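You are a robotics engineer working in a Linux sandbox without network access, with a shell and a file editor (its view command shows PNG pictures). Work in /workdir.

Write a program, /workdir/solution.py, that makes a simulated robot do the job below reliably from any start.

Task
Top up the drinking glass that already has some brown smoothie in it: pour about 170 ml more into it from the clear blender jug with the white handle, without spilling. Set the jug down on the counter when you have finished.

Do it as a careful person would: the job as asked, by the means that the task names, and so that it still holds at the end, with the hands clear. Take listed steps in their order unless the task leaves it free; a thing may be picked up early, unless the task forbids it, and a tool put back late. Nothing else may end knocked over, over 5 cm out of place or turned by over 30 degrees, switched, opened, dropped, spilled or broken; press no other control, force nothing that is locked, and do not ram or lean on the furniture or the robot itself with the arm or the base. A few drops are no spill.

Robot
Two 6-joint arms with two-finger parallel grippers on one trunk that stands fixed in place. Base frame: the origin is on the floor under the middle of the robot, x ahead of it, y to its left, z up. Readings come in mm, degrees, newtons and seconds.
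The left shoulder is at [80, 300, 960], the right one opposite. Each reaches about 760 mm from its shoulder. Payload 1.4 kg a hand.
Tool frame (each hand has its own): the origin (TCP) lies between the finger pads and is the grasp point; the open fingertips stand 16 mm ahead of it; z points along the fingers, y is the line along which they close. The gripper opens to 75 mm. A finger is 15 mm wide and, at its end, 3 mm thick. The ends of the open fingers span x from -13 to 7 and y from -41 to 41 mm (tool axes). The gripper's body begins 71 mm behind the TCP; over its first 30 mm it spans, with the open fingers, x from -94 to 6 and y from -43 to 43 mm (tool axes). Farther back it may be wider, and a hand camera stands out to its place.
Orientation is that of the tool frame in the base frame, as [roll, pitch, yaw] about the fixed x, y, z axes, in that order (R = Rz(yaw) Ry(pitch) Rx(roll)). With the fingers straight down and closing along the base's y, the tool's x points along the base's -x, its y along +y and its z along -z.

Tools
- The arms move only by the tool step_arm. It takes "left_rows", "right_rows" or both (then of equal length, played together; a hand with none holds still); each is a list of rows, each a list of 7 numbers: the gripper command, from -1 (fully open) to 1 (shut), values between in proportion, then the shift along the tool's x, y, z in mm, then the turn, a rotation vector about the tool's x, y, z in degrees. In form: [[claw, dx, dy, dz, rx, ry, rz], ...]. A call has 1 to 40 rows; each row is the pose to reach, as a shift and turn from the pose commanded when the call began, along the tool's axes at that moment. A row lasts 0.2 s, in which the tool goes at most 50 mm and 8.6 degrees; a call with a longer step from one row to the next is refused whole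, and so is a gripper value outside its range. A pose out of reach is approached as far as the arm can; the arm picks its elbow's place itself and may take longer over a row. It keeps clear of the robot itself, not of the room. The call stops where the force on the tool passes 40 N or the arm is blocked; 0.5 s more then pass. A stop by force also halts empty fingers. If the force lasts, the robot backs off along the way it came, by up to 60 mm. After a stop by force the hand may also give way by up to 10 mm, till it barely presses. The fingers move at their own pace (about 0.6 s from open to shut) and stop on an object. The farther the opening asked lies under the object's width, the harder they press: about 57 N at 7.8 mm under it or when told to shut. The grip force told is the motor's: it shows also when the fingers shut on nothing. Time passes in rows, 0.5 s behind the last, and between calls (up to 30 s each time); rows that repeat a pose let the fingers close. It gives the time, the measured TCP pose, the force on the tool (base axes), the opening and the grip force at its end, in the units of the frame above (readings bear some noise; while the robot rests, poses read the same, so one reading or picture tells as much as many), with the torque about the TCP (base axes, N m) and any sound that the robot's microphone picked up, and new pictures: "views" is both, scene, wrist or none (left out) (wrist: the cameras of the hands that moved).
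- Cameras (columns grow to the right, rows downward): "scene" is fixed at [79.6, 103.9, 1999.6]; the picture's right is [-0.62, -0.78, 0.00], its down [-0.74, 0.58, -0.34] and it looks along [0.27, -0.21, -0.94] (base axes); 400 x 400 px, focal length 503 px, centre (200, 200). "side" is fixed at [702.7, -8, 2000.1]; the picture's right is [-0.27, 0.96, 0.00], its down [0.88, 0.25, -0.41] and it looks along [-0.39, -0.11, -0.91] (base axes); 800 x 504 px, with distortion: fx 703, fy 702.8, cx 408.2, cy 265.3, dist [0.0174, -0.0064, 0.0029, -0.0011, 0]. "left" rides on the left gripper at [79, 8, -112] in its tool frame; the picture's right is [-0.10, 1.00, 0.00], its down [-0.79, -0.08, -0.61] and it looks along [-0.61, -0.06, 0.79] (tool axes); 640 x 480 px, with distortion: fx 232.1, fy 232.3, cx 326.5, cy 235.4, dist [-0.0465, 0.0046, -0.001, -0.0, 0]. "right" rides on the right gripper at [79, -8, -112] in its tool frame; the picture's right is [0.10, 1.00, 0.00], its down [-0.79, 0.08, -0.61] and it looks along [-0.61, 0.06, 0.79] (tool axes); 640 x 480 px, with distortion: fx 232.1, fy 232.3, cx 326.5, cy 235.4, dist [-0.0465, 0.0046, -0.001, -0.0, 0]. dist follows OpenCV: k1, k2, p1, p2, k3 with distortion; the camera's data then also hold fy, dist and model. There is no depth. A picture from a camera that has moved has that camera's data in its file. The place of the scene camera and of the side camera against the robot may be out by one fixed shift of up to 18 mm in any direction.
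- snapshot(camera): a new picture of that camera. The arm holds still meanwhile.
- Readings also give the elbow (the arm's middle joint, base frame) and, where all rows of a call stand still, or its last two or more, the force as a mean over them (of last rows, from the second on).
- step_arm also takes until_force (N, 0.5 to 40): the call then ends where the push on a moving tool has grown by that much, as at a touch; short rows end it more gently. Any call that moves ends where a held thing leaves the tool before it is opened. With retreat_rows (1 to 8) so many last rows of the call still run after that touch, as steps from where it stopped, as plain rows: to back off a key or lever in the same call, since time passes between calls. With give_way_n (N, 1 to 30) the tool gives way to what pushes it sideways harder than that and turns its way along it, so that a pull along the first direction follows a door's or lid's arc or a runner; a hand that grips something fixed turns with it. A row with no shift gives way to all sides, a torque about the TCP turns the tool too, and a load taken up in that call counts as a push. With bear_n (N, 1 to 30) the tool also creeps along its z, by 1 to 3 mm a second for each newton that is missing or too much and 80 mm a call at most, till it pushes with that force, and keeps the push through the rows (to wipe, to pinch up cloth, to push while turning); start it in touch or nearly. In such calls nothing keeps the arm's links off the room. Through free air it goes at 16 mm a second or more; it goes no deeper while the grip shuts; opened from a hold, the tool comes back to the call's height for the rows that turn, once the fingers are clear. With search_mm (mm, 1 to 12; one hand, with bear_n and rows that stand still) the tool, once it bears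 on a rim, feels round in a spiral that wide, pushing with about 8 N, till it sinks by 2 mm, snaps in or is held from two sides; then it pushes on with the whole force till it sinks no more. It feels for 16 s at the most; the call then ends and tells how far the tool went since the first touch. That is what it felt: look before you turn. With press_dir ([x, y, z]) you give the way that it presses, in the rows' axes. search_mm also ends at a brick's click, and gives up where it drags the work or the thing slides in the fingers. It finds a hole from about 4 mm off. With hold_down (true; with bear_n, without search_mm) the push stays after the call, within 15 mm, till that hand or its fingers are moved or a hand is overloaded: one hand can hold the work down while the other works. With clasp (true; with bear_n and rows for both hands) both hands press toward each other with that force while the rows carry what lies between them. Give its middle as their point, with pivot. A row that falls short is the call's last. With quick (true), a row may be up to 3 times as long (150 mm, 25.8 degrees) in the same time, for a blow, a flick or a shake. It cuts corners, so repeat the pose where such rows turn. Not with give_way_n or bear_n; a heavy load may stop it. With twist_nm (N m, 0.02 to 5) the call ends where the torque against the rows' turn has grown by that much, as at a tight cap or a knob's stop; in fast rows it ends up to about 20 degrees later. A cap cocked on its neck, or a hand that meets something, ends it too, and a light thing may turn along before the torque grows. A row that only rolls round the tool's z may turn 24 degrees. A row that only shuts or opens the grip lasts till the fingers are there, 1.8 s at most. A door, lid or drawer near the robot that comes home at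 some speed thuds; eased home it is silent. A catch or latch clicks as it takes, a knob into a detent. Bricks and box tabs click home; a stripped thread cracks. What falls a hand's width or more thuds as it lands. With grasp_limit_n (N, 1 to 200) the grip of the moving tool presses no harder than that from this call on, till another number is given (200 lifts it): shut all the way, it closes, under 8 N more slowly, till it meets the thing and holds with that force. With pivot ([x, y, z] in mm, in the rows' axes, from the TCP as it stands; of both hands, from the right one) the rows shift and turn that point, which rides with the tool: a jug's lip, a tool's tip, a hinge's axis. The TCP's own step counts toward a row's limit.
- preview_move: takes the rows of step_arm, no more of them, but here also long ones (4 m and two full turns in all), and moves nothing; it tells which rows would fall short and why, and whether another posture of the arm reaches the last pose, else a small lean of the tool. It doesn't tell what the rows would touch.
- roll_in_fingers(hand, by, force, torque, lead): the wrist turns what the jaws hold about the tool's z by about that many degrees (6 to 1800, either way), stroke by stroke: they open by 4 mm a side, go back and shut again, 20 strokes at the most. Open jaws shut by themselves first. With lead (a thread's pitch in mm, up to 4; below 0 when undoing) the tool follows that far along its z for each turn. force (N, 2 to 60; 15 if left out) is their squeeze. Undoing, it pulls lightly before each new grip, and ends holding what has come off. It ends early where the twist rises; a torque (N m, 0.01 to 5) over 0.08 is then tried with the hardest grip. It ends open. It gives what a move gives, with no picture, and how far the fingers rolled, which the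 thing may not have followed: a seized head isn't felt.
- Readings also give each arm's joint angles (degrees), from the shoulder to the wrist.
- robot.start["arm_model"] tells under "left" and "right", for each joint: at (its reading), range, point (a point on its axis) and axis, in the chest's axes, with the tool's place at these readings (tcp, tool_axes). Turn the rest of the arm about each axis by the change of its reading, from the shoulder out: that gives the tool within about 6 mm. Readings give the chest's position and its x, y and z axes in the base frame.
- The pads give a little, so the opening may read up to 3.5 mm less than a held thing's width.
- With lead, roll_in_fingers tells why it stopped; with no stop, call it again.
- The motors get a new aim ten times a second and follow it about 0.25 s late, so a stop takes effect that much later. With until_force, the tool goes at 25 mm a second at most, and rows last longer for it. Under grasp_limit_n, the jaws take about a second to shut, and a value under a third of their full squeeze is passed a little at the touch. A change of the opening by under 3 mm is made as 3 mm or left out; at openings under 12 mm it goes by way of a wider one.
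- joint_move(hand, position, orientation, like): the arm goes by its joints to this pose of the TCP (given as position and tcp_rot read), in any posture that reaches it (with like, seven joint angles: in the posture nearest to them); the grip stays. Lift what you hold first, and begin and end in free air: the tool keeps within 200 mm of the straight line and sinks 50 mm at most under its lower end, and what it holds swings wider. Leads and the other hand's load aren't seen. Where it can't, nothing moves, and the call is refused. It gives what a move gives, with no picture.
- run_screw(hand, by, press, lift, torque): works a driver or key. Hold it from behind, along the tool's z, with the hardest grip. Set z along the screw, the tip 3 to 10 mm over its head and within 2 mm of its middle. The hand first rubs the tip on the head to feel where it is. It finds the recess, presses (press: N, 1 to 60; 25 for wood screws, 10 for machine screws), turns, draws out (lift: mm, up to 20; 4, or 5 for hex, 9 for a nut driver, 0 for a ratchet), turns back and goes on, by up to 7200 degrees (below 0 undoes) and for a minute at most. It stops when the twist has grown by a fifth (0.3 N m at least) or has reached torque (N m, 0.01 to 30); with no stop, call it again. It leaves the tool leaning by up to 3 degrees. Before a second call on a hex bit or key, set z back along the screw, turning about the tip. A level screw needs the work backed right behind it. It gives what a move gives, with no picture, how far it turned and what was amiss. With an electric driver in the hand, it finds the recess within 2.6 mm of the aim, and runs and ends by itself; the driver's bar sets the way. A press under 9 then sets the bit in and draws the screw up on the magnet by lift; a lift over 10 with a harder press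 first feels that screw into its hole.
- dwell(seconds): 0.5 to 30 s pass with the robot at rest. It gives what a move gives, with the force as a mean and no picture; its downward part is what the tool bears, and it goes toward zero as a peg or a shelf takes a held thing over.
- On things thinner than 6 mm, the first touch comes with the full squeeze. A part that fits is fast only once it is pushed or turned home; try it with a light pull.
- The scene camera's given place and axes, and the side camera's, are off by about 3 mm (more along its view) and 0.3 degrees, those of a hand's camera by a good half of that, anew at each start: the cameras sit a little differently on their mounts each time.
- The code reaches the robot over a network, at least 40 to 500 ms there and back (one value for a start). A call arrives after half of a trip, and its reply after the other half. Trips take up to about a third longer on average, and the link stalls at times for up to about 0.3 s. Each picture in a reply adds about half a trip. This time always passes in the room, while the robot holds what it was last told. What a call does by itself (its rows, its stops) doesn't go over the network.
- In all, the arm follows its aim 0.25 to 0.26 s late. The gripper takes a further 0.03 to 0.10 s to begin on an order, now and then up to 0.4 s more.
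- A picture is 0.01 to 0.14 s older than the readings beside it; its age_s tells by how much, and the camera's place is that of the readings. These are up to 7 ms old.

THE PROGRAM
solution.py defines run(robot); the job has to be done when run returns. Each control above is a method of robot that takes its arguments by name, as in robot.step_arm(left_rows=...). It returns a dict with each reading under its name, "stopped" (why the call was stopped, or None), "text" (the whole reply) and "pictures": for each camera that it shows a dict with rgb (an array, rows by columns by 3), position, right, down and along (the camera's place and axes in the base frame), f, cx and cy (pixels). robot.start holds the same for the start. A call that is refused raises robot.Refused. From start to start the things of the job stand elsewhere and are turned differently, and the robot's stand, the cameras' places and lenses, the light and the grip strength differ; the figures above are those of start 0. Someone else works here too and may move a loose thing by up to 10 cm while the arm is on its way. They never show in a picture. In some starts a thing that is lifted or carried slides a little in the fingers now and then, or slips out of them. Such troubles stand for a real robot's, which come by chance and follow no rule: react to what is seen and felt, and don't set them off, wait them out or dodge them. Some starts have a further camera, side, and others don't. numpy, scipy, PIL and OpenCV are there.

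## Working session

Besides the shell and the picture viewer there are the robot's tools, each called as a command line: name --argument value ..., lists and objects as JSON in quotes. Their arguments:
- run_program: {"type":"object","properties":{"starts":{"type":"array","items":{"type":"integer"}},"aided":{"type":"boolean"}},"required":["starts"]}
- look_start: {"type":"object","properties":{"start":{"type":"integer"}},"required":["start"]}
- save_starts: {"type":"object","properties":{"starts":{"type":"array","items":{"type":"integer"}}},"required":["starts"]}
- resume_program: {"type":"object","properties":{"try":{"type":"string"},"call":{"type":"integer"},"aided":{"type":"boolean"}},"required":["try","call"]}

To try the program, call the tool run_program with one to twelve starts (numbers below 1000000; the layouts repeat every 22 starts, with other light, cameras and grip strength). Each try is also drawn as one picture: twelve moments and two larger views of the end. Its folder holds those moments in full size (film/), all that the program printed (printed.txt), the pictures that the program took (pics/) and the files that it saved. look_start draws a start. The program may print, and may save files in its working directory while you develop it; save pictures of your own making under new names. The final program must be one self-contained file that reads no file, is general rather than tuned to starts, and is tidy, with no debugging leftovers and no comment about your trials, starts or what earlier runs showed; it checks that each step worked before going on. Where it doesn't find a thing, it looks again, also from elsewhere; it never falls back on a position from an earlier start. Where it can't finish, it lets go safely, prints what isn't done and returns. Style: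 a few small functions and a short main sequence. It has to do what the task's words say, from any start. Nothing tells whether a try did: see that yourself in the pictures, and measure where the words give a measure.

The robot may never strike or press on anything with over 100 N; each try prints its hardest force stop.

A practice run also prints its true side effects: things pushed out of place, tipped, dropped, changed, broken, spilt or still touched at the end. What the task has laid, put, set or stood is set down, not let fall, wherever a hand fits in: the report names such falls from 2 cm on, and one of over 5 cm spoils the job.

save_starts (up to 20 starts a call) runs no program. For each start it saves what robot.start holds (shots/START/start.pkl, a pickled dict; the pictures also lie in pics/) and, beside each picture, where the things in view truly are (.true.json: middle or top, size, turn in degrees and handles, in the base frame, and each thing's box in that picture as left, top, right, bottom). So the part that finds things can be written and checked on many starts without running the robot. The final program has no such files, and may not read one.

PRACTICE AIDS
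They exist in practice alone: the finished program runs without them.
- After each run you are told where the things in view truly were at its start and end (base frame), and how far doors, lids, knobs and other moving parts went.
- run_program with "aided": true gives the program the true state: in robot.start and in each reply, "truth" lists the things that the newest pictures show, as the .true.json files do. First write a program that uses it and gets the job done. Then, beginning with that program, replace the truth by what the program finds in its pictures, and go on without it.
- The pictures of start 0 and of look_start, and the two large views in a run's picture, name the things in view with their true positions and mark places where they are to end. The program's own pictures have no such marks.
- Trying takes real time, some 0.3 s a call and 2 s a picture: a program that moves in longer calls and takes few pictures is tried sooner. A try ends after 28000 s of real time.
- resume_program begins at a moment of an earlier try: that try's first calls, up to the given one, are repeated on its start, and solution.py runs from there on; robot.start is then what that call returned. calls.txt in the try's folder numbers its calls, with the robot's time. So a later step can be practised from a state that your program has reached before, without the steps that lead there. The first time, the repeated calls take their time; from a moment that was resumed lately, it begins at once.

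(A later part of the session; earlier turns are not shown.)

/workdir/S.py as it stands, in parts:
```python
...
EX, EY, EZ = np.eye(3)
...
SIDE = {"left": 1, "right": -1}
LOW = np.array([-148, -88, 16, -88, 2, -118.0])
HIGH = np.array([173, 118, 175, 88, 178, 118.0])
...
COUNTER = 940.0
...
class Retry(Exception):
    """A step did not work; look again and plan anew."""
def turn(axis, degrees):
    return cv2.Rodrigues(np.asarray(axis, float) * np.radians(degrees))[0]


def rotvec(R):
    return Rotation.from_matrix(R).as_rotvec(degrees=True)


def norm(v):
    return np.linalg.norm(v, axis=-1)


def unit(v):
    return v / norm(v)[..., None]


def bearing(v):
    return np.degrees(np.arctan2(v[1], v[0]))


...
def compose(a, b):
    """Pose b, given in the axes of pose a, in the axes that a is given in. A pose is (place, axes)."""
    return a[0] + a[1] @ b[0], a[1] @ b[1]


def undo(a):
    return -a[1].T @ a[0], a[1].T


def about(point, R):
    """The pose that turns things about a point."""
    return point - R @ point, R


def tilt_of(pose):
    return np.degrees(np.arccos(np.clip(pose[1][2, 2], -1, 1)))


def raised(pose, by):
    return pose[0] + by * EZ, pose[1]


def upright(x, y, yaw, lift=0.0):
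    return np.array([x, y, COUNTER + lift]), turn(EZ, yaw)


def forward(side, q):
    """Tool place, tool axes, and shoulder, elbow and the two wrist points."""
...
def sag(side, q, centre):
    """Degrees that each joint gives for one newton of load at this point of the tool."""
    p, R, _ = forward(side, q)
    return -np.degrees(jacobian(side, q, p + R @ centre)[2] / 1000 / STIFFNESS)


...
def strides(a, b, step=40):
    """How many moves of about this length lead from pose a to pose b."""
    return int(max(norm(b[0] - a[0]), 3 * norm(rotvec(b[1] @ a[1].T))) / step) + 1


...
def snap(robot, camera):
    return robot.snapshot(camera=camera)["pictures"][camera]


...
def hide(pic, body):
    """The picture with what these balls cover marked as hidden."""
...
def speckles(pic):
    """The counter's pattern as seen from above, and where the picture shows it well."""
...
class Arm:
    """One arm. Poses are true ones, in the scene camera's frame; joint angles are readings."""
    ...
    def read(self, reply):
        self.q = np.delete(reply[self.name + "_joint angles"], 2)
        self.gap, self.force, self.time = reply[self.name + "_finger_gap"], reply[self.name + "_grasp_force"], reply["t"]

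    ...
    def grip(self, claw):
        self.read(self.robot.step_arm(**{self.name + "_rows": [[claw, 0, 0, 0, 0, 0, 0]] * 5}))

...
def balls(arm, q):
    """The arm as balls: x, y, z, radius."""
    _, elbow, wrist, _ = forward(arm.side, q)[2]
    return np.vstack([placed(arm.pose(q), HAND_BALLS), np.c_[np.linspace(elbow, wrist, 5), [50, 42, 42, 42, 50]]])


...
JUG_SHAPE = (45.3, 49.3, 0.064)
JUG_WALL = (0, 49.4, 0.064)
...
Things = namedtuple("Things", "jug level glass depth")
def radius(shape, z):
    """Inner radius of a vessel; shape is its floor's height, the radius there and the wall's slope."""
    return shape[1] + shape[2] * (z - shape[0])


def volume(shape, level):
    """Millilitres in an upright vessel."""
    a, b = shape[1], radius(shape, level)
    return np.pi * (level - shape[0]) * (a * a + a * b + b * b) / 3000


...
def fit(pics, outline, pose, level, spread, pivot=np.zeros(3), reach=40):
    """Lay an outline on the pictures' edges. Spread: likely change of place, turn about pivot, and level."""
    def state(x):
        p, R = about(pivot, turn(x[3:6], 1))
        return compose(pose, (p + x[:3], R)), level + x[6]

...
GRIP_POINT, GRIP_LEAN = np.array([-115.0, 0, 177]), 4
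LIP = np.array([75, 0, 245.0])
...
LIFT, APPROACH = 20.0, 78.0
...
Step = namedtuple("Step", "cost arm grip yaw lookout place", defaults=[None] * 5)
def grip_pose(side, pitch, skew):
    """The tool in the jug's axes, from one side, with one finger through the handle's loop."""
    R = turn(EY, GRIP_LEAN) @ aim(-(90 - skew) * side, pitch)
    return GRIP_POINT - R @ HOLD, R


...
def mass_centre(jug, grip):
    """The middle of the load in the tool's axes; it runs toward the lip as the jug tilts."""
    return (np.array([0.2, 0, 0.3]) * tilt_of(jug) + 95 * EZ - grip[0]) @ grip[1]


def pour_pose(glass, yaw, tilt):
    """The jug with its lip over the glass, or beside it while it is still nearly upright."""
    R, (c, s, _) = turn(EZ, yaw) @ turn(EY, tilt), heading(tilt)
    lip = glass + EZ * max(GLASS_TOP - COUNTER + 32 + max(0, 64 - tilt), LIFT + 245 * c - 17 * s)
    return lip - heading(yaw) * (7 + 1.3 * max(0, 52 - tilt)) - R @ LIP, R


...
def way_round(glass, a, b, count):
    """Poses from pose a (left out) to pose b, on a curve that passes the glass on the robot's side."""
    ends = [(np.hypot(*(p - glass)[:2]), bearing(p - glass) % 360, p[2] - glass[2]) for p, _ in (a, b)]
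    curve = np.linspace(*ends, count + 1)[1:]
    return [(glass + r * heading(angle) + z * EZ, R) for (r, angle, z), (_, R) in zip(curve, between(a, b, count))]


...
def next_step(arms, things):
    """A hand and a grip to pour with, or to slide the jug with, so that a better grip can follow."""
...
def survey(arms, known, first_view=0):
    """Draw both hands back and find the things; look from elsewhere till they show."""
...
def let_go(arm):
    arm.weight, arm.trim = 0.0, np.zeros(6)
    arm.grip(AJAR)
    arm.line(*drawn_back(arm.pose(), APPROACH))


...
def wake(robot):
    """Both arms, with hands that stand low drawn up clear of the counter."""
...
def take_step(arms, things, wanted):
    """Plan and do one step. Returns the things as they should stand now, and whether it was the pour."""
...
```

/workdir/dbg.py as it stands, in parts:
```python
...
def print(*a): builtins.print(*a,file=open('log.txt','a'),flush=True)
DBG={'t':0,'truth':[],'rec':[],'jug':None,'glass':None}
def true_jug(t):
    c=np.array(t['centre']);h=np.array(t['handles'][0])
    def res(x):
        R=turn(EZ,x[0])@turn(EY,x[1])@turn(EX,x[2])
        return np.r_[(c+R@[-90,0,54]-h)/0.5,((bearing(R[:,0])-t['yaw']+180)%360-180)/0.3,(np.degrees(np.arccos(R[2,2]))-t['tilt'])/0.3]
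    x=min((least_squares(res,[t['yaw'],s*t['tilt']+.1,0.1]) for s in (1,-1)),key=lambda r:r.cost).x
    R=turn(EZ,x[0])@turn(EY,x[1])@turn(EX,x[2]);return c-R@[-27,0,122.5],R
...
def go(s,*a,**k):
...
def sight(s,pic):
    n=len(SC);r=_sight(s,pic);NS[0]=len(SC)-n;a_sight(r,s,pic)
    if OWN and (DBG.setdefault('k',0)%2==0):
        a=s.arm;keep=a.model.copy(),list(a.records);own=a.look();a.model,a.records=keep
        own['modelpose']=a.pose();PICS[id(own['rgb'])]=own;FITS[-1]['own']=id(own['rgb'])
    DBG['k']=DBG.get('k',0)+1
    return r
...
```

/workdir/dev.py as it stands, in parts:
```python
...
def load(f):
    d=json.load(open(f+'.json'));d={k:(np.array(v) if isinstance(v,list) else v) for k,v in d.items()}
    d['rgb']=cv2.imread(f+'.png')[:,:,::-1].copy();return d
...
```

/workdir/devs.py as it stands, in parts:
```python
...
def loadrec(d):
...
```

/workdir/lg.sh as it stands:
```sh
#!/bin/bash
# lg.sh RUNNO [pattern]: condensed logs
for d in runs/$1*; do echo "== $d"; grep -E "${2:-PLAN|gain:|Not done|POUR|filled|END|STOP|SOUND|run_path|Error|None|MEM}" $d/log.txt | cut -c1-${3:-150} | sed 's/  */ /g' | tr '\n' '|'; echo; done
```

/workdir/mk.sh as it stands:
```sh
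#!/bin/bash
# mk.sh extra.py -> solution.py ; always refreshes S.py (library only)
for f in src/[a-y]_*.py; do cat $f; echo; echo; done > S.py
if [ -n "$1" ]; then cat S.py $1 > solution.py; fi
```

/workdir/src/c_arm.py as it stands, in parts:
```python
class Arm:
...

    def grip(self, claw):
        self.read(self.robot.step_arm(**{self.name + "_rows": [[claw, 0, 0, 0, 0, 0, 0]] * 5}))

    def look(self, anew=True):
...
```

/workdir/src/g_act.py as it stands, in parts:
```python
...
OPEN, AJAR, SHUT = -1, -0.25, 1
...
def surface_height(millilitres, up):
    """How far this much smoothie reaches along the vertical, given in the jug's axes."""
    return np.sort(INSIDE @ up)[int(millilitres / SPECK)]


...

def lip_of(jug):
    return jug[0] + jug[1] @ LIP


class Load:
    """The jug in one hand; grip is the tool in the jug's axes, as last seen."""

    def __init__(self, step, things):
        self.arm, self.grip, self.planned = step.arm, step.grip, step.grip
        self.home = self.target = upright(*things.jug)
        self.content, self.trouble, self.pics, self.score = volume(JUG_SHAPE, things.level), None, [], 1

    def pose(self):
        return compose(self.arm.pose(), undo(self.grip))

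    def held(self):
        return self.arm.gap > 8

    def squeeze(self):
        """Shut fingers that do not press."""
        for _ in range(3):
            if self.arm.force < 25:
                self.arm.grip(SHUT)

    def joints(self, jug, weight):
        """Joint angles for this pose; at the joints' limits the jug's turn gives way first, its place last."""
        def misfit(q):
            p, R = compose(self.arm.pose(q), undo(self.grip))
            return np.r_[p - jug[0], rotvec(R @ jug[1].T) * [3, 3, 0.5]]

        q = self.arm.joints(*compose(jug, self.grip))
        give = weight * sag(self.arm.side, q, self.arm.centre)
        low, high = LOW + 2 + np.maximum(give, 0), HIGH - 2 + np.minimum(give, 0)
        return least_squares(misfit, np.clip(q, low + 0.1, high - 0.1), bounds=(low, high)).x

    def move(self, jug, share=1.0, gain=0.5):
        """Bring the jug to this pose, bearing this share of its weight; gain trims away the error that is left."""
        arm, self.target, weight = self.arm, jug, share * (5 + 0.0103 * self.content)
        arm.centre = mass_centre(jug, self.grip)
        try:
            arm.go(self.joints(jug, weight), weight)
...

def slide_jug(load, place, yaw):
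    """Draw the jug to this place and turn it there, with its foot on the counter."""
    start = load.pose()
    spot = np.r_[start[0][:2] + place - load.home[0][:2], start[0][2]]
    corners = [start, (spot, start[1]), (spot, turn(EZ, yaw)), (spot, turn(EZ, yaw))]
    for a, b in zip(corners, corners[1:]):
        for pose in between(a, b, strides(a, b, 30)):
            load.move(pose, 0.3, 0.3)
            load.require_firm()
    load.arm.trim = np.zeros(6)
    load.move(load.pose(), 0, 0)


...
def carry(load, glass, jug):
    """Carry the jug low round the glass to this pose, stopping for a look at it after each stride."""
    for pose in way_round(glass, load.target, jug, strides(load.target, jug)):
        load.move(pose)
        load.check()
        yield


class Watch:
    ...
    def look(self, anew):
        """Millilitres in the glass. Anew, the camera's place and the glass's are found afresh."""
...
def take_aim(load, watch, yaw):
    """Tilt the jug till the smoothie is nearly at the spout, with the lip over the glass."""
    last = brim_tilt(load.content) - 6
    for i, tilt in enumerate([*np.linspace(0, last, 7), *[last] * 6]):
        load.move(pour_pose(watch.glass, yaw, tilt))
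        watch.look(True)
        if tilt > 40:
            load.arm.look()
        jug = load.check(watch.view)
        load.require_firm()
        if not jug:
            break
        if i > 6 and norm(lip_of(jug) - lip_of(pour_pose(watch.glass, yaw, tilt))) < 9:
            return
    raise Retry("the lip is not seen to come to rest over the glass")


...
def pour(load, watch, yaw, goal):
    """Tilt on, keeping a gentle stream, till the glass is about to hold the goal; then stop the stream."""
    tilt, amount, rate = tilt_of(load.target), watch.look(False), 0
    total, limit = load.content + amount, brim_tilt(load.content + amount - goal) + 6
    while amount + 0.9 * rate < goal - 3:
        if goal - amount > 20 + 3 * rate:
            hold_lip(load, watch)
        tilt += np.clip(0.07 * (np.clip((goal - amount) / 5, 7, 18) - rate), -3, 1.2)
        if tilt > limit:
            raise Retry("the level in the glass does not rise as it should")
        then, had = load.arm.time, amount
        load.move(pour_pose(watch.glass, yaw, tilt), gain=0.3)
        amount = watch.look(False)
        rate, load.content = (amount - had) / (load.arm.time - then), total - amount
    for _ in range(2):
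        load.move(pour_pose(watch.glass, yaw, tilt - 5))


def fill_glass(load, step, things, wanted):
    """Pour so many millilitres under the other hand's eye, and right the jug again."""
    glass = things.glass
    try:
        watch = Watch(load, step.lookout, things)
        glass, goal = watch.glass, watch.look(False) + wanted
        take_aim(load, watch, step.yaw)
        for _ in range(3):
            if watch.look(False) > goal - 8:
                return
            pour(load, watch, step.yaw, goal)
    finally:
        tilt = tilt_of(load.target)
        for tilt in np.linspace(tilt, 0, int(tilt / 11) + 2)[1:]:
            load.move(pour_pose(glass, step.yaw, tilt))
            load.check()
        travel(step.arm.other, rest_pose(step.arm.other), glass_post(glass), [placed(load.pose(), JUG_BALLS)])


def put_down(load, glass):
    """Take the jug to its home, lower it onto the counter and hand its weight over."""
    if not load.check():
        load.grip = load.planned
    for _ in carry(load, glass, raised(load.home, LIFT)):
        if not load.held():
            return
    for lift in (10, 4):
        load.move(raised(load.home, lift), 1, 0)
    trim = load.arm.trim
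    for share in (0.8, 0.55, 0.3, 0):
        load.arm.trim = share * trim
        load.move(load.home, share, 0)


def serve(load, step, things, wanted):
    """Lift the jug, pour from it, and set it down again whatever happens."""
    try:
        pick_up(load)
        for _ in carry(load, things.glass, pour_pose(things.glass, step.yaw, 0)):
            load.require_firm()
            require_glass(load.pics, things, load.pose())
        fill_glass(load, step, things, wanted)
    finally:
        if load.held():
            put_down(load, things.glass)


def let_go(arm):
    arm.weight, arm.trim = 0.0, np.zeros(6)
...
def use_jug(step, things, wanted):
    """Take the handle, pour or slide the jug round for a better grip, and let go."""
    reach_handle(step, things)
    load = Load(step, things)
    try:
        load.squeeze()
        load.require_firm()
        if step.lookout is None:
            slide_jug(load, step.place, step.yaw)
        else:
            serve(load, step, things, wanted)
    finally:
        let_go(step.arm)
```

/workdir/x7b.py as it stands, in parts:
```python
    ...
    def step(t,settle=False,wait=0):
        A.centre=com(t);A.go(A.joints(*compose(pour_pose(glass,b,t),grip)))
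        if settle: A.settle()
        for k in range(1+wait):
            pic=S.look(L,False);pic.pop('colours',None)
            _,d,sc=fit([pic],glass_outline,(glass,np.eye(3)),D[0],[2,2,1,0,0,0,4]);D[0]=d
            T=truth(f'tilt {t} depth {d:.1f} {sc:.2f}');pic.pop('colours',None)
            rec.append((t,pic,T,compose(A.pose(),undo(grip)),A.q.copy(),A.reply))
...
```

```bash
cd /workdir; cp -r src src_bak6; python - <<'E'
def sub(f,a,b,n=1):
    s=open(f).read();assert a in s,(f,a);open(f,'w').write(s.replace(a,b))
g='src/g_act.py'
s=open(g).read()
i=s.index('def lip_of(');j=s.index('def slide_jug(')
s=s[:i]+'''def lip_of(jug):
    return jug[0] + jug[1] @ LIP


def foot_of(jug):
    """The lowest point of the jug's foot."""
    return jug[0] - jug[1] @ unit(jug[1][2] * [1, 1, 0] + 1e-9) * radius(JUG_WALL, 0)


def swung(jug, spin):
    return compose(jug, about(GRIP_POINT, turn(spin, 1)))


def sight_jug(pics, last, planned, millilitres, usual):
    """Pose and score of the held jug; sought ever farther from where it was till it scores about as usual."""
    slipped = (swung(planned, spin) for spin in product((-20, 0, 20), (0, 12, 24, 36), (-44, -22, 0, 22, 44)))
    grounded = (jug for jug in slipped if abs(foot_of(jug)[2] - COUNTER) < 16)
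    best = (None, 0.13)
    for guesses, swing, doubt, enough in (([last], 2.5, 0, 0.92), ([planned, swung(planned, 14 * EY)], 7, 0.02, 0.8),
                                          (grounded, 8, 0.03, 0)):
        for guess in guesses:
            level, spread = surface_height(millilitres, guess[1][2]), [4, 4, 6, swing, swing, swing, 3]
            jug, _, score = fit(pics, whole_jug_outline, guess, level, spread, GRIP_POINT)
            best = max(best, (jug, score - doubt), key=lambda seen: seen[1])
        if best[1] > enough * max(usual, 0.2):
            break
    return best


class Load:
    """The jug in one hand; grip is the tool in the jug's axes, as last seen."""

    def __init__(self, step, things):
        self.arm, self.grip, self.planned = step.arm, step.grip, step.grip
        self.home = self.target = upright(*things.jug)
        self.content, self.trouble, self.pics, self.score = volume(JUG_SHAPE, things.level), None, [], 0.25

    def pose(self):
        return compose(self.arm.pose(), undo(self.grip))

    def pressed(self):
        return self.arm.force > 25

    def held(self):
        return self.pressed() and self.arm.gap > 8

    def squeeze(self):
        for _ in range(3):
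            if not self.pressed():
                self.arm.grip(SHUT)

    def joints(self, jug, weight):
        """Joint angles for this pose; at the joints' limits the jug's turn gives way first, its place last."""
        def misfit(q):
            p, R = compose(self.arm.pose(q), undo(self.grip))
            return np.r_[p - jug[0], rotvec(R @ jug[1].T) * [3, 3, 0.5]]

        q = self.arm.joints(*compose(jug, self.grip))
        give = weight * sag(self.arm.side, q, self.arm.centre)
        low, high = LOW + 2 + np.maximum(give, 0), HIGH - 2 + np.minimum(give, 0)
        return least_squares(misfit, np.clip(q, low + 0.1, high - 0.1), bounds=(low, high)).x

    def steer(self, jug, share):
        """Bring the jug to this pose, bearing this share of its weight."""
        self.target, self.arm.centre = jug, mass_centre(jug, self.grip)
        weight = share * (5 + 0.0103 * self.content)
        try:
            self.arm.go(self.joints(jug, weight), weight)
        except Retry as trouble:
            self.trouble = trouble

    def move(self, jug, share=1.0, gain=0.5):
        """Steer while the fingers hold; gain trims away the error that is left. Catch a tilted jug that slips."""
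        if self.held():
            self.steer(jug, share)
            self.arm.trim = self.arm.trim + gain * np.clip(self.arm.goal - self.arm.q, -1.5, 1.5)
        if tilt_of(self.target) > 15:
            self.squeeze()

    def sight(self, pic):
        """The jug's pose by the other hand's picture, the scene camera's and this hand's; None if unseen."""
        body, planned = balls(self.arm, self.arm.q), compose(self.arm.pose(), undo(self.planned))
        self.pics = [hide(pic, body), hide(snap(self.arm.robot, "scene"), body)]
        jug, self.score = sight_jug(self.pics + [self.arm.look(False)], self.pose(), planned, self.content, self.score)
        if not jug:
            self.trouble = Retry("the jug is not to be seen in the fingers")
        return jug

    def check(self, pic=None):
        """See how the jug sits in the fingers."""
        jug = self.sight(pic or self.arm.other.look(False))
        if jug:
            self.grip = compose(undo(jug), self.arm.pose())
        return jug

    def require_firm(self):
        shift, swing = self.grip[0] - self.planned[0], rotvec(self.grip[1] @ self.planned[1].T)
        if self.trouble or not self.held() or self.arm.gap > 21 or norm(shift) > 35 or norm(swing) > 21:
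            raise self.trouble or Retry("the handle does not sit firmly in the fingers")


'''+s[j:]
i=s.index('def put_down(');j=s.index('def serve(')
s=s[:i]+'''def put_down(load, glass):
    """Take the jug to its home, lower it onto the counter and hand its weight over."""
    if not load.check():
        load.grip = load.planned
    for _ in carry(load, glass, raised(load.home, LIFT)):
        if not load.held():
            return
    for lift in (10, 4):
        load.move(raised(load.home, lift), 1, 0)
    trim = load.arm.trim
    for share in (0.8, 0.55, 0.3, 0):
        load.arm.trim = share * trim
        load.move(load.home, share, 0)


def stand_up(load):
    """Where the jug leans on the fingers, go with its handle as it rocks back onto its foot."""
    for _ in range(3):
        jug, hand, load.arm.trim = load.check(), load.arm.pose()[1], np.zeros(6)
        if not jug or tilt_of(jug) < 6:
            return
        foot, axis, tilt = foot_of(jug), unit(np.cross(jug[1][:, 2], EZ)), tilt_of(jug)
        for angle in np.linspace(0, tilt, int(tilt / 7) + 2)[1:]:
            pose = raised(compose(about(foot, turn(axis, angle)), jug), COUNTER - foot[2])
            load.grip = (load.grip[0], pose[1].T @ hand)
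            load.steer(pose, 0.1)


'''+s[j:]
open(g,'w').write(s)
sub(g,'''        if load.held():
            put_down(load, things.glass)
''','''        if load.held():
            put_down(load, things.glass)
        stand_up(load)
''')
sub(g,'''        jug = load.check(watch.view)
        load.require_firm()
        if not jug:
            break
''','''        jug = load.check(watch.view)
        load.require_firm()
''')
E
./mk.sh dbg.py; cat > p37.py <<'E'
from devs import *
from multiprocessing import Pool
F=loadrec('runs/043_start9920');G=[f for f in F if 'planned' in f][2:12]
def one(i):
    f=G[i];t=time.process_time();T=true_jug(f['jug']);T=(T[0]+[8,-6,0],T[1]);j,s=sight_jug(f['pics'],f['planned'],f['planned'],430,0.26)
    return f"{f['t']:.0f} {s:.2f} {fit(f['pics'],whole_jug_outline,T,surface_height(430,T[1][2]),[4,4,6,3,3,3,3],GRIP_POINT)[2]:.2f} {j and (j[0]-T[0],rotvec(T[1].T@j[1]))} inhand {rotvec(f['planned'][1].T@T[1])} {time.process_time()-t:.0f}s"
if __name__=='__main__': print(*Pool(2).map(one,range(len(G))),sep='\n')
E
python p37.py; grep -n -E " (3[5-9]|40)\.[0-9] s" runs/043_start9920/calls.txt
```

```text
40 0.28 0.30 (array([0.5, 0.6, 2.5]), array([ 0.3, -0.1, -1. ])) inhand [ 25.   12.1 -46.1] 10s
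42 0.26 0.29 (array([1.2, 1. , 2.1]), array([ 0.5, -0.5, -1.5])) inhand [ 20.5  11.9 -51.8] 8s
44 0.24 0.27 (array([5. , 5.1, 2.2]), array([ 1.7, -0.4, -1.6])) inhand [ 20.1  11.7 -53.5] 9s
45 0.24 0.28 (array([2. , 2.1, 1.4]), array([ 0.3, -0.1, -1.3])) inhand [ 16.2  11.2 -57.8] 8s
47 0.28 0.31 (array([-0.1,  5.3,  2.2]), array([ 1. ,  1.1, -1. ])) inhand [ 15.8  12.1 -58.5] 8s
49 0.29 0.32 (array([ 1.9, -1.3,  1.8]), array([-0.1, -0.5, -1.9])) inhand [ 15.3  13.3 -65.1] 8s
50 0.26 0.29 (array([-1.6,  4.4,  1.3]), array([-0.3,  1.4, -0.8])) inhand [ 14.3  15.  -74.2] 9s
56 0.13 0.26 (array([ -1.5, -13.6,   2.8]), array([-10.6,  -4.4,   5.6])) inhand [ 15.1  16.5 -72.4] 7s
57 0.18 0.28 (array([-4.4,  4.9,  7.9]), array([0.3, 1.2, 0.1])) inhand [ 15.1  16.4 -71.7] 6s
60 0.25 0.29 (array([ 3.4, -4.5, -1.7]), array([-0.5, -0.5, -0.7])) inhand [ 17.   15.3 -73. ] 7s
35:35 35.8 s joint_move
36:36 35.9 s snapshot
37:37 36.1 s snapshot
38:38 36.2 s snapshot
39:39 37.2 s joint_move
40:40 38.1 s joint_move
41:41 40.2 s step_arm
42:42 40.3 s snapshot
43:43 40.5 s snapshot
44:44 40.6 s snapshot
```

```bash
cd /workdir; cat > mkstate.py <<'E'
from devs import *
import sys
d,side,t=sys.argv[1],sys.argv[2],float(sys.argv[3]);F=loadrec(d);M=pickle.load(open(d+'/moves.pkl','rb'));ts=[float(l.split()[0]) for l in open(d+'/moves.txt')]
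grip=grip_pose(int(sys.argv[4]),10,0);G=[f for f in F if 'planned' in f and f['t']<t][-2:]
qs=[[m for m,u in zip(M,ts) if u<=f['t']+.01 and m[0]==SIDE[side]][-1][5] for f in G]
def res(x):
    out=list(x/Arm.SPREAD)
    for q,f in zip(qs,G):
        p,R,_=forward(SIDE[side],q+x[:6]);T=compose(f['planned'],grip);out+=list((p+R@x[6:9]+x[9:]-T[0])*3)+list(rotvec(R@T[1].T)*10)
    return out
model=least_squares(res,np.zeros(12)).x;m=[m for m,u in zip(M,ts) if u<=t+.01 and m[0]==SIDE[side]][-1]
jf=[f for f in F if f['outline'].endswith('jug_outline') and len(f['pics'])==3 and f['t']<t and f['jug']['tilt']==0 and f['result'][2]>.33][-1]
gf=max([f for f in F if f['outline']=='glass_outline' and f['t']<t and len(f['pics'])==3],key=lambda f:f['result'][2]);J=jf['result'][0]
things=(np.r_[J[0][:2],bearing(J[1][:,0])],jf['result'][1],gf['result'][0][0],gf['result'][1])
pickle.dump(dict(scene={k:v for k,v in F[0]['pics'][-1].items() if k!='colours'},side=side,model=model,goal=m[2],weight=m[6],trim=m[4],grip=grip,things=things,jug=G[-1]['jug'],glass=G[-1]['glass']),open(sys.argv[5],'wb'));print(model,things)
E
python mkstate.py runs/043_start9920 left 38.1 1 v/state.pkl
cat > res1.py <<'E'
def _run(robot):
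    st=pickle.load(open('/workdir/v/state.pkl','rb'));ref=speckles(st['scene']);arms=[]
    for name in SIDE:
        a=Arm.__new__(Arm);a.robot,a.name,a.side,a.reference=robot,name,SIDE[name],ref;a.read(robot.start)
        a.goal,a.weight,a.centre,a.trim,a.model,a.records=a.q.copy(),0.,np.zeros(3),np.zeros(6),np.zeros(12),[];arms.append(a)
    arms[0].other,arms[1].other=arms[::-1];arm=[a for a in arms if a.name==st['side']][0];arm.other.look()
    arm.model,arm.goal,arm.weight,arm.trim=st['model'],st['goal'],st['weight'],st['trim'];things=Things(*st['things'])
    DBG.update(grip=st['grip'],off=things.glass-st['glass'],glass=st['glass'])
    load=Load(Step(0,arm,st['grip']),things);load.check();print('held',load.held(),arm.gap,arm.force)
    stand_up(load);let_go(arm);survey(arms,things)
E
cat dbg.py res1.py > v/x.py; ./mk.sh v/x.py
```

```text
[-0.2  0.3  0.3  0.8  0.   3.9  0.6  0.1 -0.  12.8 -0.5 -2.1] (array([ 517.9, -112.1,    4.3]), np.float64(98.18020834804102), array([566.4, 253. , 940. ]), np.float64(42.006283763425266))
```

resume_program --try "043_start9920" --call 40 --aided true

```text
start 9920: the program ran to its end; ended at 53 s after 24 calls; force stops 0; side effects: none; picture: runs/044_start9920/film.png
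truly, at the start (base frame, mm): blender jug middle [484.0, -109.0, 1063.0], turned 4.0 degrees; patterned glass middle [556.0, 262.0, 997.0], turned -114.0 degrees; top left drawer middle [574.0, 495.0, 813.0], slid to 0.0 (shut 0.0, open 475.0); pulse button middle [603.0, 590.0, 986.0], slid to -0.0 (shut 0.0, open 4.0); spinach leaf middle [643.0, -363.0, 960.0], turned -101.0 degrees; spinach leaf middle [656.0, -486.0, 958.0], turned -124.0 degrees; dish cloth middle [465.0, -828.0, 941.0], its own corners [[350.0, -784.0, 941.0], [351.0, -785.0, 943.0], [569.0, -769.0, 943.0], [569.0, -767.0, 941.0]], 52% lying open
truly, at the end (base frame, mm): blender jug middle [448.0, -59.0, 1063.0], turned -36.0 degrees; patterned glass middle [556.0, 262.0, 997.0], turned -114.0 degrees; spinach leaf middle [643.0, -363.0, 960.0], turned -101.0 degrees
truly, parts that move: top left drawer slides from 0 (shut) to 475 (open) mm: 0 at the start, 0 to 0 on the way, 0 at the end; pulse button slides from 0 (shut) to 4 (open) mm: -0 at the start, -0 to -0 on the way, -0 at the end
```

```bash
cd /workdir; cut -c1-150 runs/044_start9920/log.txt | sed -E 's/\[(0\.[0-9]+, ){6,}/[…/; s/  */ /g'; sed -E 's/goal \[[^]]*\] q-goal \[[^]]*\]//; s/  */ /g' runs/044_start9920/moves.txt | cut -c1-150 | head; cat runs/044_start9920/calls.txt | tail -24 | head -8
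```

```text
38 check […0.14] gap 33.3 [-0.7 10.8 16.8] [ 23.5 20.1 -51.2] err [-20. 
held False 33.3 3.6
38 check [0.32] gap 33.3 [-3.4 16.5 25.8] [ 27.4 16. -48.6] err [-2.7 6.8 1.6] [ 0.1 0.4 -0.7] 24
44 check [0.29, 0.11, 0.1] gap 16.8 [-5.7 10.2 15.5] [ 4.4 5.3 -56.1] err [-4.7 2.6 0.4] [-1.3 -0.1 -0.4] 4
52 find 3 [0.38, 0.27, 0.26] 0.45 [476.8 -79.5 -36.6] 98.7 [566.6 252.6] 41.7 true yaw -36.0 tilt 0 [448.0, -59.0, 1063.0] [556. 262. 940.]
END 52.2 glass +0 jug -0
MEM 170
41.8 l err [ -1. 0.3 -10.1] w 0.9 gap 16.9 50.1 inhand [ 4.6 15.8 15.5] [ 21.3 11.7 -50.2] foot 0 tilt 19
42.6 l err [ 0.5 -1. -10.2] w 0.9 gap 16.8 50.5 inhand [ 4.1 16.5 15. ] [ 16.6 9.7 -52.4] foot 1 tilt 14
43.5 l err [ 1.5 -0.7 -10. ] w 0.9 gap 16.8 50.3 inhand [ 3.7 16.1 14.8] [ 10.7 7.5 -53.9] foot 1 tilt 8
44.3 l err [ 1.9 -0.8 -8.7] w 0.9 gap 16.8 50.3 inhand [ 2.6 15. 15.4] [ 5.7 4.7 -55.8] foot -0 tilt 4
47.7 l err [-0.2 -0.3 1.1] w 0.0 gap 46.8 0.1 
48.6 l err [ 0.1 -0.4 1.2] w 0.0 gap 46.8 0.1 
49.5 l err [-1.3 0.2 0.7] w 0.0 gap 46.8 0.1 
50.5 l err [-0.4 0.3 3.2] w 0.0 gap 46.8 0.0 
51.4 l err [-0.7 0.5 1.3] w 0.0 gap 46.8 0.1 
52.2 r err [ 0.9 -0.1 -1.9] w 0.0 gap 75.0 0.1 
41 38.3 s snapshot
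42 38.7 s snapshot
43 38.8 s snapshot
44 39.0 s snapshot
45 40.4 s snapshot
46 40.5 s snapshot
47 40.7 s snapshot
48 41.8 s joint_move
```

View /workdir/runs/044_start9920/film.png

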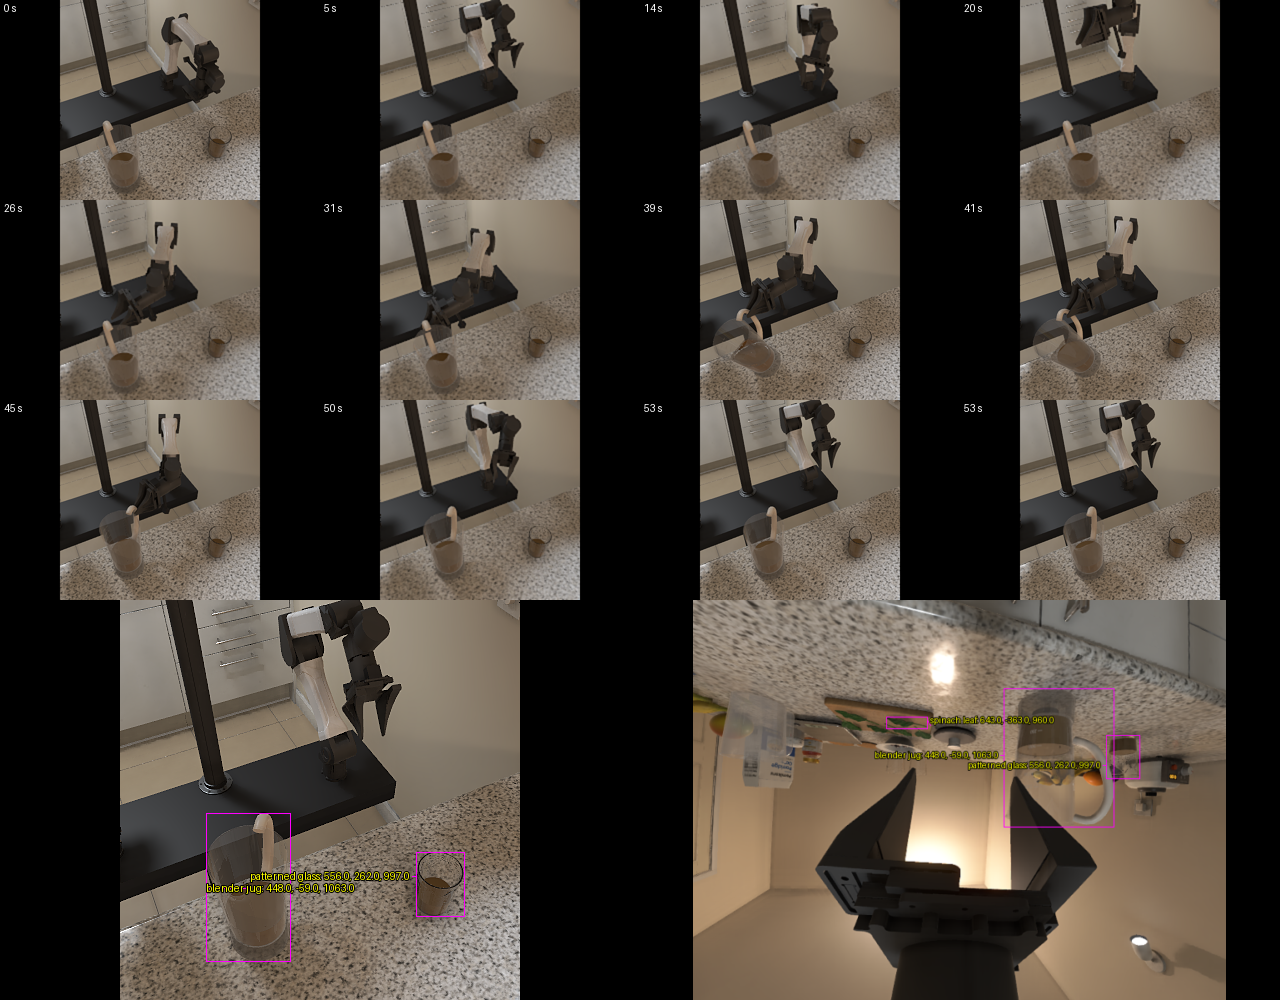

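```bash
cd /workdir; python - <<'E'
def sub(f,a,b,n=1):
    s=open(f).read();assert a in s,(f,a);open(f,'w').write(s.replace(a,b))
g='src/g_act.py'
s=open(g).read()
i=s.index('    def pressed(');j=s.index('    def joints(self, jug')
s=s[:i]+'''    def swing(self):
        return norm(rotvec(self.grip[1] @ self.planned[1].T))

    def fallen(self):
        """Whether the jug has left the fingers, or has slipped in them till it leans on the counter."""
        return self.arm.gap < 8 or self.swing() > 21 and foot_of(self.pose())[2] < COUNTER + 8

'''+s[j:]
i=s.index('    def move(');j=s.index('    def sight(')
s=s[:i]+'''    def move(self, jug, share=1.0, gain=0.5):
        """Steer a jug that has not fallen; gain trims away the error that is left."""
        if not self.fallen():
            self.steer(jug, share)
            self.arm.trim = self.arm.trim + gain * np.clip(self.arm.goal - self.arm.q, -1.5, 1.5)

'''+s[j:]
i=s.index('    def check(');j=s.index('def slide_jug(')
s=s[:i]+'''    def check(self, pic=None):
        """See how the jug sits in the fingers."""
        self.arm.rest()
        jug = self.sight(pic or self.arm.other.look(False))
        if jug:
            self.grip = compose(undo(jug), self.arm.pose())
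        return jug

    def require_firm(self):
        if self.trouble:
            raise self.trouble
        if self.arm.force < 25 or not 8 < self.arm.gap < 21:
            raise Retry("the handle does not sit firmly in the fingers")
        if self.swing() > 21 or norm(self.grip[0] - self.planned[0]) > 35:
            raise Retry("the jug has slid in the fingers")


'''+s[j:]
i=s.index('def put_down(');j=s.index('def serve(')
s=s[:i]+'''def put_down(load, glass):
    """Take the jug to its home, lower it onto the counter and hand its weight over."""
    load.check()
    for _ in carry(load, glass, raised(load.home, LIFT)):
        pass
    for lift in (10, 4):
        load.move(raised(load.home, lift), 1, 0)
    trim = load.arm.trim
    for share in (0.8, 0.55, 0.3, 0):
        load.arm.trim = share * trim
        load.move(load.home, share, 0)


def stand_up(load):
    """See that the jug stands; where it leans on the fingers, go with its handle as it rocks back onto its foot."""
    for _ in range(3):
        jug, hand, load.arm.trim = load.check() or load.pose(), load.arm.pose()[1], np.zeros(6)
        foot, axis, tilt = foot_of(jug), unit(np.cross(jug[1][:, 2], EZ)), tilt_of(jug)
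        if tilt < 6 and load.arm.weight < 2:
            return
        for angle in np.linspace(0, tilt, int(tilt / 7) + 2)[1:]:
            pose = raised(compose(about(foot, turn(axis, angle)), jug), COUNTER - foot[2])
            load.grip = (load.grip[0], pose[1].T @ hand)
            load.steer(pose, 0.15)


'''+s[j:]
open(g,'w').write(s)
sub(g,'''        if load.held():
            put_down(load, things.glass)
''','''        put_down(load, things.glass)
''')
sub(g,'''    for pose in way_round(glass, load.target, jug, strides(load.target, jug)):
        load.move(pose)
''','''    for pose in way_round(glass, load.target, jug, strides(load.target, jug)):
        if load.fallen():
            return
        load.move(pose)
''')
sub(g,'''            load.move(pour_pose(glass, step.yaw, tilt))
            load.check()
''','''            load.check()
            load.move(pour_pose(glass, step.yaw, tilt))
''')
sub(g,'''    load = Load(step, things)
    try:
        load.squeeze()
''','''    load = Load(step, things)
    try:
        step.arm.grip(SHUT)
''')
sub(g,'0.9 * rate < goal - 3','0.8 * rate < goal')
sub(g,'> goal - 8','> goal - 6')
sub('src/c_arm.py','''    def grip(self, claw):
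        self.read(self.robot.step_arm(**{self.name + "_rows": [[claw, 0, 0, 0, 0, 0, 0]] * 5}))
''','''    def rest(self):
        self.read(self.robot.dwell(seconds=0.5))

    def grip(self, claw):
        """Work the fingers; shutting, till they press."""
        for _ in range(3):
            self.read(self.robot.step_arm(**{self.name + "_rows": [[claw, 0, 0, 0, 0, 0, 0]] * 5}))
            if claw < 1 or self.force > 25:
                return
''')
s=open('dbg.py').read()
s=s.replace("NS[0]=len(SC)-n;","NS[0]=min(4,len(SC)-n);SC[-4:]=SC[-4:] if len(SC)-n<=4 else [len(SC)-n]+sorted(SC[n:])[-3:];")
open('dbg.py','w').write(s)
E
cat > emu.py <<'E'
EM={'n':0,'done':False}
_move=Load.move
class Stop(Exception): pass
def move(s,jug,share=1.0,gain=0.5):
    _move(s,jug,share,gain);a=s.arm
    if share==1 and not EM['done']:
        EM['n']+=1
        if EM['n']==EM.setdefault('at',int(abs(a.robot.start['left_position'][0])*10)%5+3):
            EM['done']=True;rows={a.name+'_rows':[[1,0,0,0,0,0,0]]*4};w=a.weight
            a.robot.step_arm(grasp_limit_n=3,**{a.name+'_rows':[[0.1,0,0,0,0,0,0]]});a.go(a.goal);a.robot.step_arm(**rows);a.go(a.goal);print('EMU at',EM['n'],a.gap,a.force)
            a.robot.step_arm(grasp_limit_n=200,**rows);a.go(a.goal)
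Load.move=move
def _run(robot):
    arms=wake(robot);things=survey(arms,None)
    for _ in range(4):
        try: things,p=take_step(arms,things,170)
        except Retry as e: print('Looking again:',e)
        things=survey(arms,things)
        if EM['done']: next_step(arms,things);return
def fill_glass(*a): raise Retry('test ends')
E
cat dbg.py emu.py > v/x.py; ./mk.sh v/x.py; python -c "import solution"
```

```text
(no output)
```

run_program --starts '[20,0,6,12,17,3]' --aided true

```text
start 20: the program ran to its end; ended at 118 s after 121 calls; force stops 0; side effects: jug tipped; spilled 520 ml or g; something was spilt; picture: runs/045_start20/film.png
truly, at the start (base frame, mm): blender jug middle [484.0, -109.0, 1063.0], turned 4.0 degrees; patterned glass middle [556.0, 262.0, 997.0], turned -114.0 degrees; top left drawer middle [574.0, 495.0, 813.0], slid to 0.0 (shut 0.0, open 475.0); pulse button middle [603.0, 590.0, 986.0], slid to -0.0 (shut 0.0, open 4.0); spinach leaf middle [643.0, -363.0, 960.0], turned -101.0 degrees; spinach leaf middle [656.0, -486.0, 958.0], turned -124.0 degrees; dish cloth middle [465.0, -828.0, 941.0], its own corners [[350.0, -784.0, 941.0], [351.0, -785.0, 943.0], [569.0, -769.0, 943.0], [569.0, -767.0, 941.0]], 52% lying open
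truly, at the end (base frame, mm): blender jug middle [446.0, -255.0, 990.0], turned 23.0 degrees; patterned glass middle [556.0, 262.0, 997.0], turned -114.0 degrees; pulse button middle [603.0, 590.0, 986.0], slid to -0.0 (shut 0.0, open 4.0); spinach leaf middle [643.0, -363.0, 960.0], turned -101.0 degrees; spinach leaf middle [656.0, -486.0, 958.0], turned -124.0 degrees; blender speed dial middle [597.0, 650.0, 993.0], turned to 0.0 degrees (shut 0.0, open 135.0)
truly, parts that move: top left drawer slides from 0 (shut) to 475 (open) mm: 0 at the start, 0 to 0 on the way, 0 at the end; pulse button slides from 0 (shut) to 4 (open) mm: -0 at the start, -0 to -0 on the way, -0 at the end; blender speed dial turns from 0 (shut) to 135 (open) degrees: 0 at the start, 0 to 0 on the way, 0 at the end

start 0: the program ran to its end; ended at 73 s after 70 calls; force stops 0; side effects: none; picture: runs/045_start0/film.png
truly, at the start (base frame, mm): blender jug middle [451.0, -132.0, 1063.0], turned 111.0 degrees; patterned glass middle [437.0, 62.0, 997.0], turned 128.0 degrees; top left drawer middle [574.0, 445.0, 813.0], slid to 0.0 (shut 0.0, open 475.0); pulse button middle [603.0, 540.0, 986.0], slid to -0.0 (shut 0.0, open 4.0); blender speed dial middle [597.0, 600.0, 993.0], turned to 0.0 degrees (shut 0.0, open 135.0); spinach leaf middle [643.0, -413.0, 960.0], turned -101.0 degrees; spinach leaf middle [656.0, -536.0, 958.0], turned -124.0 degrees
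truly, at the end (base frame, mm): blender jug middle [441.0, -118.0, 1063.0], turned 87.0 degrees; patterned glass middle [437.0, 62.0, 997.0], turned 128.0 degrees
truly, parts that move: top left drawer slides from 0 (shut) to 475 (open) mm: 0 at the start, 0 to 0 on the way, 0 at the end; pulse button slides from 0 (shut) to 4 (open) mm: -0 at the start, -0 to -0 on the way, -0 at the end; blender speed dial turns from 0 (shut) to 135 (open) degrees: 0 at the start, 0 to 0 on the way, 0 at the end

start 6: the program ran to its end; ended at 98 s after 124 calls; force stops 0; side effects: none; picture: runs/045_start6/film.png
truly, at the start (base frame, mm): blender jug middle [499.0, -85.0, 1063.0], turned -112.0 degrees; patterned glass middle [467.0, 123.0, 997.0], turned -110.0 degrees; top left drawer middle [574.0, 495.0, 813.0], slid to 0.0 (shut 0.0, open 475.0); pulse button middle [603.0, 590.0, 986.0], slid to -0.0 (shut 0.0, open 4.0); spinach leaf middle [643.0, -363.0, 960.0], turned -101.0 degrees; spinach leaf middle [656.0, -486.0, 958.0], turned -124.0 degrees; dish cloth middle [465.0, -828.0, 941.0], its own corners [[350.0, -784.0, 941.0], [351.0, -785.0, 943.0], [569.0, -769.0, 943.0], [569.0, -767.0, 941.0]], 52% lying open
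truly, at the end (base frame, mm): blender jug middle [499.0, -85.0, 1063.0], turned -112.0 degrees; patterned glass middle [467.0, 123.0, 997.0], turned -110.0 degrees
truly, parts that move: top left drawer slides from 0 (shut) to 475 (open) mm: 0 at the start, 0 to 0 on the way, 0 at the end; pulse button slides from 0 (shut) to 4 (open) mm: -0 at the start, -0 to -0 on the way, -0 at the end

start 12: the program ran to its end; ended at 61 s after 70 calls; force stops 0; side effects: none; picture: runs/045_start12/film.png
truly, at the start (base frame, mm): blender jug middle [615.0, -85.0, 1063.0], turned 15.0 degrees; patterned glass middle [547.0, 169.0, 997.0], turned 123.0 degrees; top left drawer middle [624.0, 445.0, 813.0], slid to 0.0 (shut 0.0, open 475.0); pulse button middle [653.0, 540.0, 986.0], slid to -0.0 (shut 0.0, open 4.0)
truly, at the end (base frame, mm): blender jug middle [601.0, -63.0, 1063.0], turned -8.0 degrees; patterned glass middle [547.0, 169.0, 997.0], turned 123.0 degrees
truly, parts that move: top left drawer slides from 0 (shut) to 475 (open) mm: 0 at the start, 0 to 0 on the way, 0 at the end; pulse button slides from 0 (shut) to 4 (open) mm: -0 at the start, -0 to -0 on the way, -0 at the end

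start 17: the program ran to its end; ended at 147 s after 129 calls; force stops 0; side effects: jug tipped; jug on the floor; spilled 406 ml or g; something was spilt; picture: runs/045_start17/film.png
truly, at the start (base frame, mm): blender jug middle [554.0, -248.0, 1063.0], turned 96.0 degrees; patterned glass middle [562.0, 20.0, 997.0], turned 63.0 degrees; top left drawer middle [674.0, 395.0, 813.0], slid to 0.0 (shut 0.0, open 475.0); right counter cupboard door middle [477.0, -429.0, 530.0], turned to 0.0 degrees (shut 0.0, open 108.0); second left drawer middle [674.0, 395.0, 662.0], slid to 0.0 (shut 0.0, open 475.0)
truly, at the end (base frame, mm): blender jug middle [366.0, -240.0, 50.0], turned 53.0 degrees; patterned glass middle [562.0, 20.0, 997.0], turned 63.0 degrees
truly, parts that move: top left drawer slides from 0 (shut) to 475 (open) mm: 0 at the start, 0 to 0 on the way, 0 at the end; right counter cupboard door turns from 0 (shut) to 108 (open) degrees: 0 at the start, 0 to 0 on the way, 0 at the end; second left drawer slides from 0 (shut) to 475 (open) mm: 0 at the start, 0 to 0 on the way, 0 at the end

start 3: the program ran to its end; ended at 108 s after 98 calls; force stops 0; side effects: none; picture: runs/045_start3/film.png
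truly, at the start (base frame, mm): blender jug middle [521.0, -297.0, 1063.0], turned 124.0 degrees; patterned glass middle [547.0, 56.0, 997.0], turned -136.0 degrees; pulse button middle [653.0, 490.0, 986.0], slid to -0.0 (shut 0.0, open 4.0); top left drawer middle [624.0, 395.0, 813.0], slid to 0.0 (shut 0.0, open 475.0); blender speed dial middle [647.0, 550.0, 993.0], turned to 0.0 degrees (shut 0.0, open 135.0)
truly, at the end (base frame, mm): blender jug middle [560.0, -192.0, 1063.0], turned 127.0 degrees; patterned glass middle [547.0, 56.0, 997.0], turned -136.0 degrees
truly, parts that move: pulse button slides from 0 (shut) to 4 (open) mm: -0 at the start, -0 to -0 on the way, -0 at the end; top left drawer slides from 0 (shut) to 475 (open) mm: 0 at the start, 0 to 0 on the way, 0 at the end; blender speed dial turns from 0 (shut) to 135 (open) degrees: 0 at the start, 0 to 0 on the way, 0 at the end
```

```bash
cd /workdir; cat > ev.sh <<'E'
#!/bin/bash
# ev.sh dir from to : merged moves+log
( sed -E 's/goal \[[^]]*\] q-goal \[[^]]*\]//' $1/moves.txt | awk -v a=$2 -v b=$3 '$1>=a && $1<=b && /inhand/'; grep -E "^[0-9]+ (check|sight)" $1/log.txt | awk -v a=$2 -v b=$3 '$1>=a && $1<=b' ) | sort -s -n -k1,1 | sed -E 's/  */ /g; s/\[ /[/g; s/\.[0-9]([] ])/\1/g' | cut -c1-125
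E
chmod +x ev.sh; ./lg.sh 045 "PLAN|EMU|gain:|Not done|STOP|SOUND|Error" 45; for s in 20 17; do t=$(grep -m1 STOPPED runs/045_start$s/log.txt | awk '{print int($2)}'); ./ev.sh runs/045_start$s $((t-2)) $((t+45)) | head -24; echo; done
```

```text
== runs/045_start0
PLAN R+ p10 s0 POUR 90 (2.17) |EMU at 4 29.4 8.1|Looking again: the handle does not sit firmly|PLAN R+ p10 s0 POUR 90 (2.16) |
== runs/045_start12
PLAN L+ p10 s0 POUR 30 (3.09) |EMU at 3 35.0 5.7|Looking again: the jug has slid in the finger|PLAN L+ p10 s25 turn 28 (4.26) [0. 0.]|
== runs/045_start17
PLAN R+ p10 s0 POUR 80 (1.99) |EMU at 4 0.0 0.2|Looking again: the jug is not to be seen in t| SOUND 107.9 nt angles: [14.5, -11.0, 0.0, 5|
== runs/045_start20
PLAN L+ p10 s0 POUR 40 (2.85) |EMU at 4 0.0 38.7|Looking again: the jug is not to be seen in t|
== runs/045_start3
PLAN R+ p10 s0 POUR 80 (2.11) |EMU at 7 0.9 0.0|Looking again: the jug is not to be seen in t|PLAN R+ p10 s0 POUR 80 (2.07) |
== runs/045_start6
PLAN R- p10 s0 POUR 10 (3.49) |EMU at 5 28.6 3.5|Looking again: the jug has slid in the finger|PLAN R- p10 s0 POUR 10 (3.47) |
32 l err [1 0 1] w 3 gap 16 50 inhand [5 -3 3] [-0 -1 2] foot 0 tilt 1
33 l err [1 0 0] w 6 gap 16 49 inhand [6 -3 5] [-0 -0 2] foot 0 tilt 1
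34 l err [1 0 0] w 9 gap 16 50 inhand [6 -4 6] [-1 -0. 2] foot -0 tilt 1
34 l err [3 -0 5] w 10 gap 16 49 inhand [7 -3 6] [-0 -0 2] foot 22 tilt 1
36 check [0.24] gap 16 [5 4 4] [1. 1 2] err [-5 11 -2. ] [1 1 0] 1
37 l err [4 -0 -5] w 10 gap 16 50 inhand [9 -2 8] [0 0. 1] foot 14 tilt 2
38 check [0.25] gap 16 [9 4 6] [0 0 2] err [-4 9 -1] [0 1. 0] 2
39 l err [-1 -0 4] w 10 gap 16 49 inhand [9 -1 6] [1. -0 1] foot 25 tilt 1
40 l err [0 0 0] w 10 gap 16 49 inhand [4 -5 7] [3 1. 5] foot 18 tilt 3
42 l err [0. 3. 113] w 10 gap 33 0 inhand [49 11 139] [18 21. 10] foot 0 tilt 0

42 r err [0 0. 1] w 2 gap 16 52 inhand [2 -9 5] [-0 -2 -2] foot 0 tilt 0
43 r err [0 1 1] w 5 gap 16 53 inhand [3 -9 7] [-0 -2 -2] foot 0 tilt 0
44 r err [0 0 0] w 8 gap 16 52 inhand [3 -9 8] [0 -1 -2] foot -1 tilt 1
```

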